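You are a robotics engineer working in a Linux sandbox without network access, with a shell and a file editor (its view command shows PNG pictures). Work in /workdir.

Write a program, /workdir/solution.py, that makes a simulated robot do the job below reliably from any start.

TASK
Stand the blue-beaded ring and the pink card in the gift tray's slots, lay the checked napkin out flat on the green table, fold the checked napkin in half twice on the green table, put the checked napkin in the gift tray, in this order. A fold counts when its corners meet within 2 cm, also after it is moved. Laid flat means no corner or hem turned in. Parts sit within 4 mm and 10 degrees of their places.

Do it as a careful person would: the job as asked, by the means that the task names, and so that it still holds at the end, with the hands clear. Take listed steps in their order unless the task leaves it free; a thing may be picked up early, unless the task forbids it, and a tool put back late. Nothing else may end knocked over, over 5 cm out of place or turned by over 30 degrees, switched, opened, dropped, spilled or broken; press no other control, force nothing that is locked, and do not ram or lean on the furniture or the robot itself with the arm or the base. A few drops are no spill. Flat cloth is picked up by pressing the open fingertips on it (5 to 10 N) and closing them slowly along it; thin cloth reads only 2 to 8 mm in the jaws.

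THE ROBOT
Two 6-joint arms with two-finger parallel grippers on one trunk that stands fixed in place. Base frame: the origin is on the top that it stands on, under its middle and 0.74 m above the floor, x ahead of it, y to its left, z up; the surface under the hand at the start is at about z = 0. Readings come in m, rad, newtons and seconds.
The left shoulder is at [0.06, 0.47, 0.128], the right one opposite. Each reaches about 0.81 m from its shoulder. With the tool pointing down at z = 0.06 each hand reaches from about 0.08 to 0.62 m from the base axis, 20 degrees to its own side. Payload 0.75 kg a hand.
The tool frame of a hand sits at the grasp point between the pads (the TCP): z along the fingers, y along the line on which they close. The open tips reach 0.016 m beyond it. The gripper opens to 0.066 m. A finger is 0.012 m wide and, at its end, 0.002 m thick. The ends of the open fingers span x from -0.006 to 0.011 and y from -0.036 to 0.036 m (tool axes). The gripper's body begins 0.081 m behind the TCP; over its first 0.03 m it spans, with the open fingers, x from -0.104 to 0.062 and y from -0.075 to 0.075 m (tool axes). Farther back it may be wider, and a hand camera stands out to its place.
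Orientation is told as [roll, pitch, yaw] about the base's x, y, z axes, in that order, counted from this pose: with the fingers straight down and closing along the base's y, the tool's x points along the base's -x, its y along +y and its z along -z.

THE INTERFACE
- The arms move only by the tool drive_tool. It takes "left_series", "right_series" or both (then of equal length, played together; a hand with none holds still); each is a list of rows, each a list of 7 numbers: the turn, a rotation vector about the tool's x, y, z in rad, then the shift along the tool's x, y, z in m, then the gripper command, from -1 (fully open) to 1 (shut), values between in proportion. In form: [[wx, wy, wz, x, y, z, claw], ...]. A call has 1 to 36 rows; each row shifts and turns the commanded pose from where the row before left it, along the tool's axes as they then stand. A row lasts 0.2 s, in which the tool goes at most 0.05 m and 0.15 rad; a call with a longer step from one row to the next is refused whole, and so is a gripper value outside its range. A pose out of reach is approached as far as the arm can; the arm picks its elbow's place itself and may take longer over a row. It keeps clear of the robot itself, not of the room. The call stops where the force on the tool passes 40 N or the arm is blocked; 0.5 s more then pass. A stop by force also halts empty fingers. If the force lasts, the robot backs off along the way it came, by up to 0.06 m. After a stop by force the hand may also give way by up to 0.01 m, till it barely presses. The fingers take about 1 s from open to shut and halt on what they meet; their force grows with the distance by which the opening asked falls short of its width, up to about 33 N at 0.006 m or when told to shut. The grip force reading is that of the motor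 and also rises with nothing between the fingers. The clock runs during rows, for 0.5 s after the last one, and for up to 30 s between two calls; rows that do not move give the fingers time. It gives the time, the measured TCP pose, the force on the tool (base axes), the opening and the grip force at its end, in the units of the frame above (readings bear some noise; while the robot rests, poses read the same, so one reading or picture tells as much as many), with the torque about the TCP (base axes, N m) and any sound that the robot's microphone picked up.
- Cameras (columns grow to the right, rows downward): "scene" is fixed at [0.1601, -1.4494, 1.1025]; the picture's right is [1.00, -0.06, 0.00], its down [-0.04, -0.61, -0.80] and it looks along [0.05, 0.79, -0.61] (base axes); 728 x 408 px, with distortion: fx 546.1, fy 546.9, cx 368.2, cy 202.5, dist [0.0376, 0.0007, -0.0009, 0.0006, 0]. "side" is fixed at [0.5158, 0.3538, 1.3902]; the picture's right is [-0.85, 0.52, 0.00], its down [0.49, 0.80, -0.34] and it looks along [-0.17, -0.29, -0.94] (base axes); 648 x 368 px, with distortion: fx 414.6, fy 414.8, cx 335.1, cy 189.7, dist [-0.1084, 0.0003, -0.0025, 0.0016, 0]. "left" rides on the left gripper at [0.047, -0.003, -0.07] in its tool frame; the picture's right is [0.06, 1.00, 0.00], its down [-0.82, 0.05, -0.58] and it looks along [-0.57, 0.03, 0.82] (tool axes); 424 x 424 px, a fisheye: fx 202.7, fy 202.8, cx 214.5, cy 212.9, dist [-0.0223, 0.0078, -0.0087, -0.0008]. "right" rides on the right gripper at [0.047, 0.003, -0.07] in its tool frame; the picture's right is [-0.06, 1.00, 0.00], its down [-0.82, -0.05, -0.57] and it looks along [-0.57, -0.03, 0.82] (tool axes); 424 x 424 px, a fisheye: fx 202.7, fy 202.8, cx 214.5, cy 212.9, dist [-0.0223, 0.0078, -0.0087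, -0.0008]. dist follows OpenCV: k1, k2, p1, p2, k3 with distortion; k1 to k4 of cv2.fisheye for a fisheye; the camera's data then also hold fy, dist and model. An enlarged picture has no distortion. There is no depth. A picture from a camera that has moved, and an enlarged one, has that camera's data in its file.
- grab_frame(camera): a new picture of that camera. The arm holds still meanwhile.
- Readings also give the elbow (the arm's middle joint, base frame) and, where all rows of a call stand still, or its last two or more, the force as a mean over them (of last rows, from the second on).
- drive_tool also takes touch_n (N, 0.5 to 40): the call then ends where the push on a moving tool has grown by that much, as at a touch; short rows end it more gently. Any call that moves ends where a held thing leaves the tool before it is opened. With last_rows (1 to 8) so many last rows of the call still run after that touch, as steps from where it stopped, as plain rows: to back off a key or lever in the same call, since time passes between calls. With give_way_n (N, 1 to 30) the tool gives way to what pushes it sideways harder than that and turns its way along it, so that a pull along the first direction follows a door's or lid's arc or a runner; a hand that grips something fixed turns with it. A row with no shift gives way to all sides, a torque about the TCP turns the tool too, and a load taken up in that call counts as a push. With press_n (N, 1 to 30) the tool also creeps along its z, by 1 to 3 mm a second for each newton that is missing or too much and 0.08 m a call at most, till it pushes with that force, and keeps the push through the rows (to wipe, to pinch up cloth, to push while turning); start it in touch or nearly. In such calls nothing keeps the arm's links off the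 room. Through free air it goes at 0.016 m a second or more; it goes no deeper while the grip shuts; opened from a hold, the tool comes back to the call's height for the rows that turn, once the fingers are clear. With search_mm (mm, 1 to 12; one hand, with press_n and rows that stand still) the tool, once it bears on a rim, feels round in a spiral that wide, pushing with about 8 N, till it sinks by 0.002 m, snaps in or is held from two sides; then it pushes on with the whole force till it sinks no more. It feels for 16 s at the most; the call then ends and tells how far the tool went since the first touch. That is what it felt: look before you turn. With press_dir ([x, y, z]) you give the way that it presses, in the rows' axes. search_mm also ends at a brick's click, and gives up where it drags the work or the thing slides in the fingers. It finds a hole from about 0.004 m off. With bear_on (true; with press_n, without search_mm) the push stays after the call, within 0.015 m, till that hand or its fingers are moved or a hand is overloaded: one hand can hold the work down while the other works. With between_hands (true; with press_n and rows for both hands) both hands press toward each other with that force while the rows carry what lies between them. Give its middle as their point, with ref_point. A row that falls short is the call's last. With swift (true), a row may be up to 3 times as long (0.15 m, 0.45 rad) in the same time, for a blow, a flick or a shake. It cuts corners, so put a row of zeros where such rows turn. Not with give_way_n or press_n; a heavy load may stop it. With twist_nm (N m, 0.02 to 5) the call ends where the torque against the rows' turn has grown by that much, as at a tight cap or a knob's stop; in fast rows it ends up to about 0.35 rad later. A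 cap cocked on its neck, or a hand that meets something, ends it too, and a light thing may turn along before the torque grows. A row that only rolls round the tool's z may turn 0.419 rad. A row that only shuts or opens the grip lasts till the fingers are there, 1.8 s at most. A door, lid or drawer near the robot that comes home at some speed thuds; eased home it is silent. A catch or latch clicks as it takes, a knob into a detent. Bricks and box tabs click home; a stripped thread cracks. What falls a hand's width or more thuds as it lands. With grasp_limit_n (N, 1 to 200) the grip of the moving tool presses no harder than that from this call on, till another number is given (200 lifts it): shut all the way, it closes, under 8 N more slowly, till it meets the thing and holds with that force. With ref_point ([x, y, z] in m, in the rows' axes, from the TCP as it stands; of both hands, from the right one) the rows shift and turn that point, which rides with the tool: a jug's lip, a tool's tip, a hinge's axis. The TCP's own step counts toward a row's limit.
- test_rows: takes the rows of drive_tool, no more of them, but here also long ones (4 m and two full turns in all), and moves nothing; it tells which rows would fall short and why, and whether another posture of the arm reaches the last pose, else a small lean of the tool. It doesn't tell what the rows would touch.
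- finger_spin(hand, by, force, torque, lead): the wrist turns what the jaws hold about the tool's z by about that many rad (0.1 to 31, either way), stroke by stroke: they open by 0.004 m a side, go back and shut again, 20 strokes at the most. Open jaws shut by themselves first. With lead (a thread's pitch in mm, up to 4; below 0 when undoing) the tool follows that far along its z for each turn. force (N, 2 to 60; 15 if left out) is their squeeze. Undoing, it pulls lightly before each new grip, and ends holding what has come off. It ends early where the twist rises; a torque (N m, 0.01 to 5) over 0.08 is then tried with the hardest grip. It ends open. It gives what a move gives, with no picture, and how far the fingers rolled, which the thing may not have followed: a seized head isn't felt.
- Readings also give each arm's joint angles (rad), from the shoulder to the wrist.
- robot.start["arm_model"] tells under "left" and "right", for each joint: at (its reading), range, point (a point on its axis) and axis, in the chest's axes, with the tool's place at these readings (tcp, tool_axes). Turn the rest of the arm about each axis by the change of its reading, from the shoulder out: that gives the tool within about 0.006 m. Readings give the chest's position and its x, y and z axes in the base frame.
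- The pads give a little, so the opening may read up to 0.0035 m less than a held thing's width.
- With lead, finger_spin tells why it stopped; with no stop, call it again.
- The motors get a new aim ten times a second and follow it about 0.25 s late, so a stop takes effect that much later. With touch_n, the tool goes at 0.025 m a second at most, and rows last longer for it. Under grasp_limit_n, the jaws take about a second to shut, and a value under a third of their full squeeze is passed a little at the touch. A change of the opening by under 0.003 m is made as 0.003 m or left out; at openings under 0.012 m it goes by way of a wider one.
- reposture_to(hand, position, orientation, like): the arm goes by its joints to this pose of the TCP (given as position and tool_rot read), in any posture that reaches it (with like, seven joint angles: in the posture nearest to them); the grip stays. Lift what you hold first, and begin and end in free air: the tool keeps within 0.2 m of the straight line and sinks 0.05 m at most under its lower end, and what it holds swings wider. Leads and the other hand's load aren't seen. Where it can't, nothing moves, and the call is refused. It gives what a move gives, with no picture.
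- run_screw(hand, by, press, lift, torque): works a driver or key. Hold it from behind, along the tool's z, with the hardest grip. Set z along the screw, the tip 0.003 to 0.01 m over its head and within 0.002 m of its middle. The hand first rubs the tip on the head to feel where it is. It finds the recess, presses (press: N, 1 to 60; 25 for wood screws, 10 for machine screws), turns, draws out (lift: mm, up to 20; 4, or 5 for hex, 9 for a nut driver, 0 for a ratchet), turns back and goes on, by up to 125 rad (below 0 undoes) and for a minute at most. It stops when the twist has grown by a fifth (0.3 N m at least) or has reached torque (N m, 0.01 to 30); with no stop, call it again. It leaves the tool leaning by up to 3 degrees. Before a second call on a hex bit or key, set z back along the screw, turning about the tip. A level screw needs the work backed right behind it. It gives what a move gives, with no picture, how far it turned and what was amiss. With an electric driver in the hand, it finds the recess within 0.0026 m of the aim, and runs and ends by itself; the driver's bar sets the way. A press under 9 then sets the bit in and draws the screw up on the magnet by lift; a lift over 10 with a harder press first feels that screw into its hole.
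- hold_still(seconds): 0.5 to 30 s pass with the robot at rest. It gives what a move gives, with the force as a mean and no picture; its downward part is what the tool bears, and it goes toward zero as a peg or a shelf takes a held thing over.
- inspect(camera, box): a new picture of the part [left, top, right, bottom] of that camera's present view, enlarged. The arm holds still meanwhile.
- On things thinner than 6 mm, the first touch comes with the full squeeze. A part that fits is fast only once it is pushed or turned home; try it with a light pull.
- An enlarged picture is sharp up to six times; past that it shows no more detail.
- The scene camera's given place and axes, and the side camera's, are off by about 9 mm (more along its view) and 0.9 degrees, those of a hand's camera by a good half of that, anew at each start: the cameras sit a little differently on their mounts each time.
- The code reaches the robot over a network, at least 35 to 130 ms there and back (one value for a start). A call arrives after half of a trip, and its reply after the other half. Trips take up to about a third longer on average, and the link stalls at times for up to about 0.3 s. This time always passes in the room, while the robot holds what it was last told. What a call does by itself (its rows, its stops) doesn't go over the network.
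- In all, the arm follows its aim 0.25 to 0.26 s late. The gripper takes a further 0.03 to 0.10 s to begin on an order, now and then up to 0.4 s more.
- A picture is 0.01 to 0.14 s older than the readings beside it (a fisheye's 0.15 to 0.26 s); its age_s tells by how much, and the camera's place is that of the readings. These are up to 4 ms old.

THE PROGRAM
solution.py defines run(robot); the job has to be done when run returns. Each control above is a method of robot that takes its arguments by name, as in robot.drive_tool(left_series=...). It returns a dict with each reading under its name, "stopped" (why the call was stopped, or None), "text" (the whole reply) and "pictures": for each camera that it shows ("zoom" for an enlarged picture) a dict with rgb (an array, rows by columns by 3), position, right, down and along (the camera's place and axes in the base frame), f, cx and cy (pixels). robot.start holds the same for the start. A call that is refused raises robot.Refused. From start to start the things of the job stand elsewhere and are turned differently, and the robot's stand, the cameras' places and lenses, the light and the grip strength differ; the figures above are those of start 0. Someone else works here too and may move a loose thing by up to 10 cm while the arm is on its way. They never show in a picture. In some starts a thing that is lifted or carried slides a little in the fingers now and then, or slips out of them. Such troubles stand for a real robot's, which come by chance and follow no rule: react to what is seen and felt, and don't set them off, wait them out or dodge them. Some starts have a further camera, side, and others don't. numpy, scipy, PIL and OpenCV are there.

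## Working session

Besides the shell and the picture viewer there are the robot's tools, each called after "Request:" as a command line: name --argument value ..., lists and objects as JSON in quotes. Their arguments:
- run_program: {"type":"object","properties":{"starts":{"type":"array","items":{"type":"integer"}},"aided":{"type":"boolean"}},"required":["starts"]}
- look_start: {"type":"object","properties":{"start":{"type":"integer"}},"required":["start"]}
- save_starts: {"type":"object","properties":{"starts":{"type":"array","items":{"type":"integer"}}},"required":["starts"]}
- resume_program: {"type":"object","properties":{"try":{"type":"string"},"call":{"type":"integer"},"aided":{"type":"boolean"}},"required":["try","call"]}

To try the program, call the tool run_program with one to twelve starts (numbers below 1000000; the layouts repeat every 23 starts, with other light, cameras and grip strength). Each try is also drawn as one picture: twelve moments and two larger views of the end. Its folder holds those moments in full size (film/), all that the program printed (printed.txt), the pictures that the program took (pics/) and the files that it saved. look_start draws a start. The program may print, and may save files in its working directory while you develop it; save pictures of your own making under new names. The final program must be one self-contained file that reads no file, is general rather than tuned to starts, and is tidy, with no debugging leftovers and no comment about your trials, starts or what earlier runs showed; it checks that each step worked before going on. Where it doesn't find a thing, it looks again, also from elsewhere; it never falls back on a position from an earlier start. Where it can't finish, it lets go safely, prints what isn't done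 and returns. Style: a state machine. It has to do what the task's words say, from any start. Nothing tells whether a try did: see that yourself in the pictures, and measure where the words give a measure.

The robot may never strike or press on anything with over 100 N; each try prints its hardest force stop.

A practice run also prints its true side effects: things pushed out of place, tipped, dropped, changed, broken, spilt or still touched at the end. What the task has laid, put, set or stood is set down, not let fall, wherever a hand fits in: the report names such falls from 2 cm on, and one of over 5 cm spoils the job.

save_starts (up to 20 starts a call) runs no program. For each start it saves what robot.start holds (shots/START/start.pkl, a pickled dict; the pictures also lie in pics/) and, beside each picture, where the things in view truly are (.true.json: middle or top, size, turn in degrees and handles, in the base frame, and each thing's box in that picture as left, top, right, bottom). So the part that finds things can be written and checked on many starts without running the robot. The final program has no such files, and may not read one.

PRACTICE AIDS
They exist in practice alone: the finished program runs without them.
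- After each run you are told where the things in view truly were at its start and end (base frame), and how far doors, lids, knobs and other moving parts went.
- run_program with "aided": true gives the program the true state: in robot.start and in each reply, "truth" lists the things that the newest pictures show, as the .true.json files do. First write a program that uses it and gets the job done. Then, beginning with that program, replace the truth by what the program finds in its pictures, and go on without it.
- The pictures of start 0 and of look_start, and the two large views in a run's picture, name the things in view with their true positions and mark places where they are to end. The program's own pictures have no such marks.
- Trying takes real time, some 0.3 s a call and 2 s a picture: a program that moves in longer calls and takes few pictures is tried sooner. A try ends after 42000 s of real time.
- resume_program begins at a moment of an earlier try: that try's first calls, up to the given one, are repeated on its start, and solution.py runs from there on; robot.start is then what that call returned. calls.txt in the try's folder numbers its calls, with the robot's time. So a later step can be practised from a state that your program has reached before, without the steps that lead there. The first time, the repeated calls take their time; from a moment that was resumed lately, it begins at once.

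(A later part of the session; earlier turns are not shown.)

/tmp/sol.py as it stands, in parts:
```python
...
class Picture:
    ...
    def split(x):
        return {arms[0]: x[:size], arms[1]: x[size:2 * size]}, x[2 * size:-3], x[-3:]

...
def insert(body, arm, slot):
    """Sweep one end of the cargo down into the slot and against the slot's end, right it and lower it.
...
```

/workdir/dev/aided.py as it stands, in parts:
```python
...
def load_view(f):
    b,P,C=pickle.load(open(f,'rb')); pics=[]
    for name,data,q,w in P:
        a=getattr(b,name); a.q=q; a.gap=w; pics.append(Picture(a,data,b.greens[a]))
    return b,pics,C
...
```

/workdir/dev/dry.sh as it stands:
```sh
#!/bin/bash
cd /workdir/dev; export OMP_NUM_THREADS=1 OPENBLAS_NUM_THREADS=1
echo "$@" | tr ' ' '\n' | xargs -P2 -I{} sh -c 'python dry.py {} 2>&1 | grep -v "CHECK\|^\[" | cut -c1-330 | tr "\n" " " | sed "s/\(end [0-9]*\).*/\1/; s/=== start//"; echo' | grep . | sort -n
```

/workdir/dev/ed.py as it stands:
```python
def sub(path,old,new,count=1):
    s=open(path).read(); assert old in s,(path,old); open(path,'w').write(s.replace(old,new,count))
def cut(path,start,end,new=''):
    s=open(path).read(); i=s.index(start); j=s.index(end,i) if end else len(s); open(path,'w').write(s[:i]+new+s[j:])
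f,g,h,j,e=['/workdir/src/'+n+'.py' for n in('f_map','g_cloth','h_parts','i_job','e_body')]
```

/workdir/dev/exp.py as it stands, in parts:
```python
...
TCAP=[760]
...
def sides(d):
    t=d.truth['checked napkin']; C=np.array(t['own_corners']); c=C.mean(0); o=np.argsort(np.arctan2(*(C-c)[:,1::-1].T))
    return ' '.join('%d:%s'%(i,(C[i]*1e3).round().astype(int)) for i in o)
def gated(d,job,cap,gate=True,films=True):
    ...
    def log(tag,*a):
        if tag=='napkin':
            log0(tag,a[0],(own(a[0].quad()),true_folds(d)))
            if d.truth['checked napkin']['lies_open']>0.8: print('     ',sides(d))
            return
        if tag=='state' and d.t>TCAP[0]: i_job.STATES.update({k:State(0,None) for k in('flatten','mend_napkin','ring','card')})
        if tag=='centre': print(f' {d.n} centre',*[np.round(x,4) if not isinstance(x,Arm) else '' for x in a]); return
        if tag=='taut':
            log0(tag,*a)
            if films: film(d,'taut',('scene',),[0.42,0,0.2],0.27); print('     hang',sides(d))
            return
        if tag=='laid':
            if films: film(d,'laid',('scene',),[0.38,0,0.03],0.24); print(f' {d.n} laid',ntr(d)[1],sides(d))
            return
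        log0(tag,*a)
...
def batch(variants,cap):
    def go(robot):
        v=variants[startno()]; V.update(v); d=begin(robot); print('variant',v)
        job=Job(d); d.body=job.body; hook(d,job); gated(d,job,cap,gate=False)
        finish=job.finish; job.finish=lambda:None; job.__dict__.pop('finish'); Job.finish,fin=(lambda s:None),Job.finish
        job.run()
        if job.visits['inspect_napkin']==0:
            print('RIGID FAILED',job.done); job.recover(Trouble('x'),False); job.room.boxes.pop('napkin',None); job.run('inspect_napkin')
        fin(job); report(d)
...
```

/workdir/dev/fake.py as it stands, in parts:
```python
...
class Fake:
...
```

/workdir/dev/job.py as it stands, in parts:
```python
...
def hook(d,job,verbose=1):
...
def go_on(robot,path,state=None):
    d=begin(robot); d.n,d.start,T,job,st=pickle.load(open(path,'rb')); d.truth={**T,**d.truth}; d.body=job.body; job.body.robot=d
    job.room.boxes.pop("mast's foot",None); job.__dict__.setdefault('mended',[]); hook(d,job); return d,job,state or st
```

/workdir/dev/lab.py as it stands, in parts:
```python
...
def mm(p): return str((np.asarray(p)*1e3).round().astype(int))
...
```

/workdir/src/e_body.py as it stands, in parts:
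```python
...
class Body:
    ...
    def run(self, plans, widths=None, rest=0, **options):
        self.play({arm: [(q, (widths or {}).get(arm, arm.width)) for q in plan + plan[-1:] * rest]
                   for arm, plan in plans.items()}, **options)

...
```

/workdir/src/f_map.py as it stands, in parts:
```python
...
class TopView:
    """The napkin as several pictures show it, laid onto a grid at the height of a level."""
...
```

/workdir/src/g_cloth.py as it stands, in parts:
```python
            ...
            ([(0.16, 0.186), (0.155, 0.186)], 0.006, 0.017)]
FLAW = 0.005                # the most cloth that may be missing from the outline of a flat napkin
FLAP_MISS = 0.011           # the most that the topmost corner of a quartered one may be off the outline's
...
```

```bash
cd /workdir && sed -i 's/^FLAW = 0.005  /FLAW = 0.0052 /' src/g_cloth.py && cat dev/fake.py /tmp/dryp.py; grep -n "def fake_tops" -A16 dev/lab.py; ls runs/099_start95/*.pkl runs/099_start95/v/*top.pkl
```

```text
"""a kinematic stand-in for the robot: checks that plans run"""
import sys,pickle,json,glob
sys.path[:0]=['/workdir/src','/workdir/dev']
from e_body import *
class Fake:
    class Refused(Exception): pass
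    def __init__(s,k):
        s.start=pickle.load(open(f'/workdir/shots/{k}/start.pkl','rb')); s.t=0
        T={}
        for f in glob.glob(f'/workdir/shots/{k}/**/*.true.json',recursive=True):
            j=json.load(open(f)); j=j if isinstance(j,list) else j.get('things',j)
            for t in j: T[t['name']+('_top' if 'top' in t else '')]=t
        s.start['truth']=list(T.values())
        s.arms={n:Arm(s.start,n) for n in('left','right')}; s.q={n:a.q for n,a in s.arms.items()}; s.cmd={n:a.reading for n,a in s.arms.items()}; s.w={n:OPEN for n in s.arms}
        s.body=None
    def reply(s,**k):
        r=dict(stopped=None,text='',t=s.t,pictures={},**k)
        for n,a in s.arms.items():
            q=s.q[n]
            if s.body: q=getattr(s.body,n).goal
            p,R=a.chain(q)[0]
            r[n+'_position']=list(p-R@TIP); r[n+'_tool_rot']=list(Rotation.from_matrix(R@DOWN).as_euler('xyz')); r[n+'_joint angles']=list(np.insert(q,2,0)); r[n+'_grip_width']=max(s.w[n],0.003); r[n+'_force']=[0,0,0]
        return r
    def drive_tool(s,**k):
        for n,a in s.arms.items():
            for r in k.get(n+'_series',[]):
                r=np.array(r); assert norm(r[:3])<=0.15 and norm(r[3:6])<=0.05 and abs(r[6])<=1,r
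                s.w[n]=(1-r[6])/2*OPEN
        s.t+=0.6+0.2*max(len(v) for n,v in k.items() if n.endswith('series'))
        return s.reply()
    def reposture_to(s,**k): return s.reply()
    def hold_still(s,seconds): s.t+=seconds; return s.reply()
    def grab_frame(s,camera):
        r=s.reply(); r['pictures'][camera]=s.start['pictures'][camera]; return r
    def inspect(s,camera,box):
        r=s.reply(); r['pictures']['zoom']=s.start['pictures'][camera]; return r
import sys,os; sys.path[:0]=['/workdir/dev','/workdir']; os.makedirs('/tmp/dry',exist_ok=True); os.chdir('/tmp/dry')
from fake import Fake
import solution
r=Fake(int(sys.argv[1])%23); solution.run(r); print('t',r.t)
66:def fake_tops(job):
67-    HOOK[0]=lambda tag,*a: print(tag,*[x for x in a if isinstance(x,(str,Exception))]) if tag in('state','trouble') else print(tag,*a) if tag=='page' else None
68-    def see(b,near):
69-        if job.visits['stow_napkin']: return FakeTop(job.room.boxes['bed'].centre,0,(0.17,0.17))
70-        return FakeTop(near,bearing(job.facing),(0.17 if job.folds else 0.34,0.34 if job.folds<2 else 0.17))
71-    i_job.see_napkin=see; i_job.find_tray=lambda b,t:t
72-def at_view(robot,path,folds,facing,first):
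73-    """go on from an overview; first is any checkpoint of that start"""
74-    d=begin(robot); _,d.start,T,*_=pickle.load(open(first,'rb')); d.truth={**T,**d.truth}; d.n=int(os.path.basename(path)[:3])
75-    b,pics,C=load_view(path); b.robot=d; d.body=b
76-    if type(robot).__name__=='Fake': robot.body=b; sys.stdout=sys.__stdout__
77-    job=Job.__new__(Job); job.__dict__.update(body=b,room=b.room,left=b.left,right=b.right,visits=Counter(),done=3,unsure=set(),napkin=BENCH,top=TopView(pics,b.room),folds=folds,facing=facing,used=[],ears=0)
78-    job.note_tray(np.array([0.33,-0.33,0.0])); hook(d,job)
79-    if type(robot).__name__=='Fake': fake_tops(job)
80-    return d,b,job
81-def fold_test(robot,path,variants,first):
82-    v=variants[runno()-first]; V.update(v)
runs/099_start95/c029.pkl
runs/099_start95/c046.pkl
runs/099_start95/c065.pkl
runs/099_start95/c087.pkl
runs/099_start95/c103.pkl
runs/099_start95/c113.pkl
runs/099_start95/c120.pkl
runs/099_start95/c141.pkl
runs/099_start95/c152.pkl
runs/099_start95/c176.pkl
runs/099_start95/v/029_top.pkl
runs/099_start95/v/046_top.pkl
runs/099_start95/v/065_top.pkl
runs/099_start95/v/087_top.pkl
runs/099_start95/v/103_top.pkl
runs/099_start95/v/113_top.pkl
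runs/099_start95/v/123_top.pkl
runs/099_start95/v/141_top.pkl
runs/099_start95/v/152_top.pkl
runs/099_start95/v/176_top.pkl
```

```bash
cd /workdir && cat > /tmp/t_flow.py <<'E'
import sys,os; sys.path[:0]=['/workdir/dev','/workdir/src']; os.makedirs('/tmp/dry',exist_ok=True); os.chdir('/tmp/dry')
from fake import Fake
from lab import *
def flow(ck,views,**attrs):
    r=Fake(3); d,job,st=go_on(r,'/workdir/runs/'+ck); sys.stdout=sys.__stdout__; r.body=job.body; job.stalls=job.setbacks=0; job.__dict__.update(attrs)
    for a in job.body.arms: a.model_ok=1
    job.visits=Counter(flatten=1); seq=iter(views); log0=HOOK[0]
    HOOK[0]=lambda tag,*a: print(' ',tag,*[x if isinstance(x,(str,Exception)) else [(k.name,mm(v.p)) for k,v in x.items()] if tag=='trail' else '' for x in a],'t%.0f'%r.t) if tag in('state','trouble','trail','hem') else log0(tag,*a) if tag=='flap' else None
    def ov(body,c):
        v=next(seq); b,pics,C=load_view('/workdir/runs/%s_top.pkl'%v); print('   view',v); return pics
    g_cloth.overview=i_job.overview=ov; i_job.see_napkin=lambda b,n,l:TopView(ov(b,n),b.room,l); i_job.find_tray=lambda b,t:t
    g_cloth.holds_cloth=lambda a:True; job.body.bear_down=lambda *a:None
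    try: job.run('inspect_napkin')
    except StopIteration: pass
    print('----')
P='099_start95/v/'
flow('099_start95/c029.pkl',[P+k for k in'029 046 065 087 103 113 123 141 176'.split()])
flow('099_start95/c103.pkl',['090_start78/v/310'])
flow('099_start95/c141.pkl',['090_start73/v/326','090_start73/v/355'],facing=-Y)
flow('099_start95/c176.pkl',[P+'176'])
E
python /tmp/t_flow.py 2>&1 | tail -70
```

```text
  state inspect_napkin t0
   view 099_start95/v/029
  state flatten t0
  trail [('left', '[450 393   5]')] t0
  state inspect_napkin t27
   view 099_start95/v/046
  state flatten t27
  hem  t27
  state inspect_napkin t59
   view 099_start95/v/065
  state flatten t59
  hem  t59
  state inspect_napkin t89
   view 099_start95/v/087
  state first_fold t89
  state inspect_napkin t114
   view 099_start95/v/103
  state place_napkin t114
  state inspect_napkin t125
   view 099_start95/v/113
  state to_edge t125
  state second_fold t142
   view 099_start95/v/123
  state inspect_napkin t166
   view 099_start95/v/141
     flap tip [-5. -5.] bad 0.202 at 0.62
  state flatten t166
  trail [('left', '[ 80 -71   5]')] t166
  state inspect_napkin t193
   view 099_start95/v/176
  state flatten t193
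  trail [('right', '[ 364 -382    5]')] t193
  state inspect_napkin t219
----
  state inspect_napkin t0
   view 090_start78/v/310
  state flatten t0
  trail [('right', '[196 149   5]')] t0
  state inspect_napkin t30
----
  state inspect_napkin t0
   view 090_start73/v/326
     flap tip [-2.  2.] bad 0.002 at 0.57
  state place_napkin t0
  state inspect_napkin t10
   view 090_start73/v/355
  state flatten t10
  trail [('right', '[ 268 -343    5]')] t10
  state inspect_napkin t38
----
  state inspect_napkin t0
   view 099_start95/v/176
     flap tip [-5.  3.] bad 0.246 at 0.30
  state flatten t0
  trail [('right', '[ 254 -381    5]')] t0
  state inspect_napkin t28
----
```

```bash
cd /workdir && bash dev/dry.sh 12 7 | cut -c1-200; cp -r src bak/src_108; cat > solution.py <<'E'
import sys; sys.path[:0]=['/workdir/dev','/workdir/src']
from exp import *
TCAP[0]=1150
run=batch({s:{'quick':1} for s in range(200)},70)
E
sed -i "s/for k in('flatten','mend_napkin','ring','card')/for k in('flatten','ring','card')/" dev/exp.py
python - <<'E'
import sys; sys.path.insert(0,'/workdir/dev')
from ed import *
x='/workdir/dev/exp.py'
sub(x,"hook(d,job); gated(d,job,cap,gate=False)\n","hook(d,job); gated(d,job,cap,gate=False,films=False)\n")
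sub(x,"            if d.truth['checked napkin']['lies_open']>0.8: print('     ',sides(d))\n","")
sub(x,"        if tag=='centre':","        if tag=='slid' or tag=='cloth' and a[0] in('opened','nipped','pinched','alone'): return\n        if tag=='state': print(f'[real {time.time()-d.t0:.0f}]',end=' ')\n        if tag=='centre':")
E
```

```text
 7 ri l0 ri r4 ca l13 ca r4 ch st l9 cl in bl All done. {'stand': 0} t 151 cpu 11 
 12 ri l0 ri r4 ca l21 ca r4 ch st l26 cl l4 cl in bl l4 All done. {'stand': 0, 'block': 0} t 177 cpu 22 
```

Request:
run_program --starts '[85,86,87,88,89,90]' --aided true

```text
start 85: the program ran to its end; ended at 1192 s after 559 calls; force stops 0; side effects: none; picture: runs/108_start85/film.png
truly, at the start (base frame, m): blue-beaded ring middle [0.129, 0.232, 0.038], turned -4.0 degrees; pink card middle [0.18, 0.417, 0.038], turned -123.0 degrees; checked napkin middle [0.391, 0.37, 0.023], its own corners [[0.298, 0.409, 0.031], [0.341, 0.32, 0.001], [0.354, 0.296, 0.045], [0.473, 0.469, 0.001]], 24% lying open; green table top [0.33, 0.005, 0.0], turned -90.0 degrees; gift tray top [0.305, -0.33, 0.005], turned -90.0 degrees; ring block middle [0.21, 0.275, 0.015], turned -90.0 degrees; card stand middle [0.181, 0.416, 0.013], turned -123.0 degrees; gift tray middle [0.33, -0.33, 0.016], turned -90.0 degrees
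truly, at the end (base frame, m): blue-beaded ring middle [0.452, -0.27, 0.051], turned -90.0 degrees; pink card middle [0.18, 0.417, 0.038], turned -123.0 degrees; checked napkin middle [0.345, 0.03, 0.002], its own corners [[0.191, -0.143, 0.008], [0.172, 0.181, 0.014], [0.502, 0.208, 0.002], [0.516, -0.125, 0.017]], 99% lying open; green table top [0.33, 0.005, 0.0], turned -90.0 degrees; gift tray top [0.305, -0.33, 0.005], turned -90.0 degrees; gift tray middle [0.33, -0.33, 0.016], turned -90.0 degrees; card stand middle [0.181, 0.416, 0.013], turned -123.0 degrees; ring block middle [0.21, 0.275, 0.015], turned -90.0 degrees; fretwork pane middle [0.142, -0.7, 0.053], turned 0.0 degrees; fretwork pane middle [0.142, -0.75, 0.053], turned 0.0 degrees

start 86: the program ran to its end; ended at 712 s after 371 calls; force stops 0; side effects: none; picture: runs/108_start86/film.png
truly, at the start (base frame, m): blue-beaded ring middle [0.248, 0.139, 0.039], turned -7.0 degrees; pink card middle [0.264, 0.425, 0.038], turned -82.0 degrees; checked napkin middle [0.438, 0.286, 0.022], its own corners [[0.333, 0.329, 0.015], [0.385, 0.227, 0.001], [0.41, 0.24, 0.036], [0.557, 0.358, 0.001]], 24% lying open; green table top [0.33, 0.005, 0.0], turned -90.0 degrees; gift tray top [0.305, -0.33, 0.005], turned -90.0 degrees; ring block middle [0.313, 0.164, 0.015], turned -103.0 degrees; card stand middle [0.266, 0.425, 0.013], turned -82.0 degrees; gift tray middle [0.33, -0.33, 0.016], turned -90.0 degrees
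truly, at the end (base frame, m): blue-beaded ring middle [0.452, -0.27, 0.056], turned -90.0 degrees; pink card middle [0.452, -0.389, 0.043], turned -90.0 degrees; checked napkin middle [0.308, -0.336, 0.009], its own corners [[0.371, -0.244, 0.009], [0.38, -0.239, 0.006], [0.379, -0.238, 0.006], [0.374, -0.254, 0.012]], 26% lying open; green table top [0.33, 0.005, 0.0], turned -90.0 degrees; gift tray top [0.305, -0.329, 0.005], turned -90.0 degrees; card stand middle [0.264, 0.423, 0.013], turned -82.0 degrees; gift tray middle [0.33, -0.329, 0.016], turned -90.0 degrees; ring block middle [0.315, 0.166, 0.015], turned -102.0 degrees; fretwork pane middle [0.142, -0.7, 0.053], turned 0.0 degrees; fretwork pane middle [0.142, -0.75, 0.053], turned 0.0 degrees

start 87: the program ran to its end; ended at 1201 s after 591 calls; force stops 0; side effects: none; picture: runs/108_start87/film.png
truly, at the start (base frame, m): blue-beaded ring middle [0.115, 0.335, 0.038], turned -174.0 degrees; pink card middle [0.235, 0.383, 0.038], turned -79.0 degrees; checked napkin middle [0.355, 0.204, 0.019], its own corners [[0.243, 0.252, 0.004], [0.309, 0.145, 0.001], [0.301, 0.096, 0.001], [0.473, 0.299, 0.005]], 29% lying open; green table top [0.33, -0.045, 0.0], turned -90.0 degrees; gift tray top [0.305, -0.38, 0.005], turned -90.0 degrees; card stand middle [0.236, 0.384, 0.013], turned -79.0 degrees; ring block middle [0.21, 0.225, 0.015], turned -90.0 degrees; gift tray middle [0.33, -0.38, 0.016], turned -90.0 degrees
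truly, at the end (base frame, m): blue-beaded ring middle [0.451, -0.319, 0.051], turned -90.0 degrees; pink card middle [0.45, -0.44, 0.043], turned 90.0 degrees; checked napkin middle [0.328, 0.026, 0.002], its own corners [[0.178, -0.079, 0.001], [0.158, 0.188, 0.001], [0.493, 0.185, 0.003], [0.477, -0.129, 0.001]], 93% lying open; green table top [0.33, -0.045, 0.0], turned -90.0 degrees; gift tray top [0.304, -0.379, 0.005], turned -90.0 degrees; gift tray middle [0.329, -0.379, 0.016], turned -90.0 degrees; card stand middle [0.234, 0.382, 0.013], turned -79.0 degrees; ring block middle [0.211, 0.226, 0.016], turned -89.0 degrees; fretwork pane middle [0.142, -0.75, 0.053], turned 0.0 degrees

start 88: the program ran to its end; ended at 1270 s after 641 calls; force stops 0; side effects: none; picture: runs/108_start88/film.png
truly, at the start (base frame, m): blue-beaded ring middle [0.257, 0.087, 0.038], turned -21.0 degrees; pink card middle [0.216, 0.324, 0.038], turned -57.0 degrees; checked napkin middle [0.4, 0.391, 0.023], its own corners [[0.292, 0.426, 0.012], [0.349, 0.319, 0.001], [0.36, 0.377, 0.057], [0.497, 0.496, 0.001]], 22% lying open; green table top [0.33, 0.005, 0.0], turned -90.0 degrees; gift tray top [0.305, -0.33, 0.005], turned -90.0 degrees; ring block middle [0.322, 0.155, 0.015], turned -90.0 degrees; card stand middle [0.217, 0.325, 0.013], turned -57.0 degrees; gift tray middle [0.33, -0.33, 0.016], turned -90.0 degrees
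truly, at the end (base frame, m): blue-beaded ring middle [0.454, -0.268, 0.051], turned -90.0 degrees; pink card middle [0.454, -0.389, 0.043], turned -90.0 degrees; checked napkin middle [0.143, -0.12, 0.003], its own corners [[0.23, -0.172, 0.006], [0.24, -0.18, 0.001], [0.238, -0.185, 0.001], [0.24, -0.179, 0.008]], 26% lying open; green table top [0.33, 0.005, 0.0], turned -90.0 degrees; gift tray top [0.307, -0.329, 0.005], turned -90.0 degrees; gift tray middle [0.332, -0.329, 0.016], turned -90.0 degrees; card stand middle [0.216, 0.324, 0.013], turned -57.0 degrees; ring block middle [0.322, 0.155, 0.015], turned -90.0 degrees; fretwork pane middle [0.142, -0.7, 0.053], turned 0.0 degrees; fretwork pane middle [0.142, -0.75, 0.053], turned 0.0 degrees

start 89: the program ran to its end; ended at 1227 s after 588 calls; force stops 0; side effects: none; picture: runs/108_start89/film.png
truly, at the start (base frame, m): blue-beaded ring middle [0.265, 0.112, 0.038], turned -115.0 degrees; pink card middle [0.185, 0.388, 0.038], turned -125.0 degrees; checked napkin middle [0.418, 0.386, 0.022], its own corners [[0.31, 0.443, 0.001], [0.369, 0.322, 0.001], [0.394, 0.283, 0.025], [0.525, 0.456, 0.001]], 26% lying open; green table top [0.33, 0.005, 0.0], turned -90.0 degrees; gift tray top [0.305, -0.33, 0.005], turned -90.0 degrees; gift tray middle [0.33, -0.33, 0.016], turned -90.0 degrees; ring block middle [0.258, 0.202, 0.015], turned -109.0 degrees; card stand middle [0.186, 0.387, 0.013], turned -125.0 degrees; fretwork pane middle [0.142, -0.7, 0.053], turned 0.0 degrees; fretwork pane middle [0.142, -0.75, 0.053], turned 0.0 degrees; pink votive middle [0.28, -0.85, 0.03], turned -90.0 degrees; pane block middle [0.142, -0.775, 0.013], turned -90.0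 degrees; fretwork pane middle [0.142, -0.8, 0.053], turned 0.0 degrees
truly, at the end (base frame, m): blue-beaded ring middle [0.453, -0.27, 0.051], turned 90.0 degrees; pink card middle [0.453, -0.391, 0.043], turned 90.0 degrees; checked napkin middle [0.311, 0.012, 0.002], its own corners [[0.46, -0.166, 0.003], [0.158, -0.117, 0.001], [0.214, 0.187, 0.0], [0.458, 0.136, 0.001]], 85% lying open; green table top [0.33, 0.005, 0.0], turned -90.0 degrees; gift tray top [0.305, -0.33, 0.005], turned -90.0 degrees; gift tray middle [0.33, -0.33, 0.016], turned -90.0 degrees; card stand middle [0.203, 0.367, 0.013], turned -139.0 degrees; ring block middle [0.258, 0.214, 0.016], turned -117.0 degrees; fretwork pane middle [0.142, -0.7, 0.053], turned 0.0 degrees; fretwork pane middle [0.142, -0.75, 0.053], turned 0.0 degrees

start 90: the program ran to its end; ended at 1180 s after 566 calls; force stops 0; side effects: none; picture: runs/108_start90/film.png
truly, at the start (base frame, m): blue-beaded ring middle [0.129, 0.223, 0.038], turned -34.0 degrees; pink card middle [0.2, 0.405, 0.038], turned -114.0 degrees; checked napkin middle [0.4, 0.398, 0.025], its own corners [[0.29, 0.405, 0.011], [0.37, 0.327, 0.001], [0.392, 0.331, 0.035], [0.458, 0.508, 0.001]], 25% lying open; green table top [0.33, 0.005, 0.0], turned -90.0 degrees; gift tray top [0.305, -0.33, 0.005], turned -90.0 degrees; card stand middle [0.201, 0.405, 0.013], turned -114.0 degrees; ring block middle [0.21, 0.275, 0.015], turned -90.0 degrees; gift tray middle [0.33, -0.33, 0.016], turned -90.0 degrees
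truly, at the end (base frame, m): blue-beaded ring middle [0.452, -0.27, 0.051], turned -90.0 degrees; pink card middle [0.218, 0.446, 0.038], turned -113.0 degrees; checked napkin middle [0.325, 0.05, 0.006], its own corners [[0.491, -0.108, 0.006], [0.477, 0.198, 0.011], [0.259, 0.142, 0.012], [0.199, -0.108, 0.001]], 76% lying open; green table top [0.33, 0.005, 0.0], turned -90.0 degrees; gift tray top [0.305, -0.33, 0.005], turned -90.0 degrees; gift tray middle [0.33, -0.33, 0.016], turned -90.0 degrees; card stand middle [0.216, 0.447, 0.013], turned -113.0 degrees; ring block middle [0.21, 0.275, 0.015], turned -90.0 degrees; fretwork pane middle [0.142, -0.7, 0.053], turned 0.0 degrees; fretwork pane middle [0.142, -0.75, 0.053], turned 0.0 degrees
```

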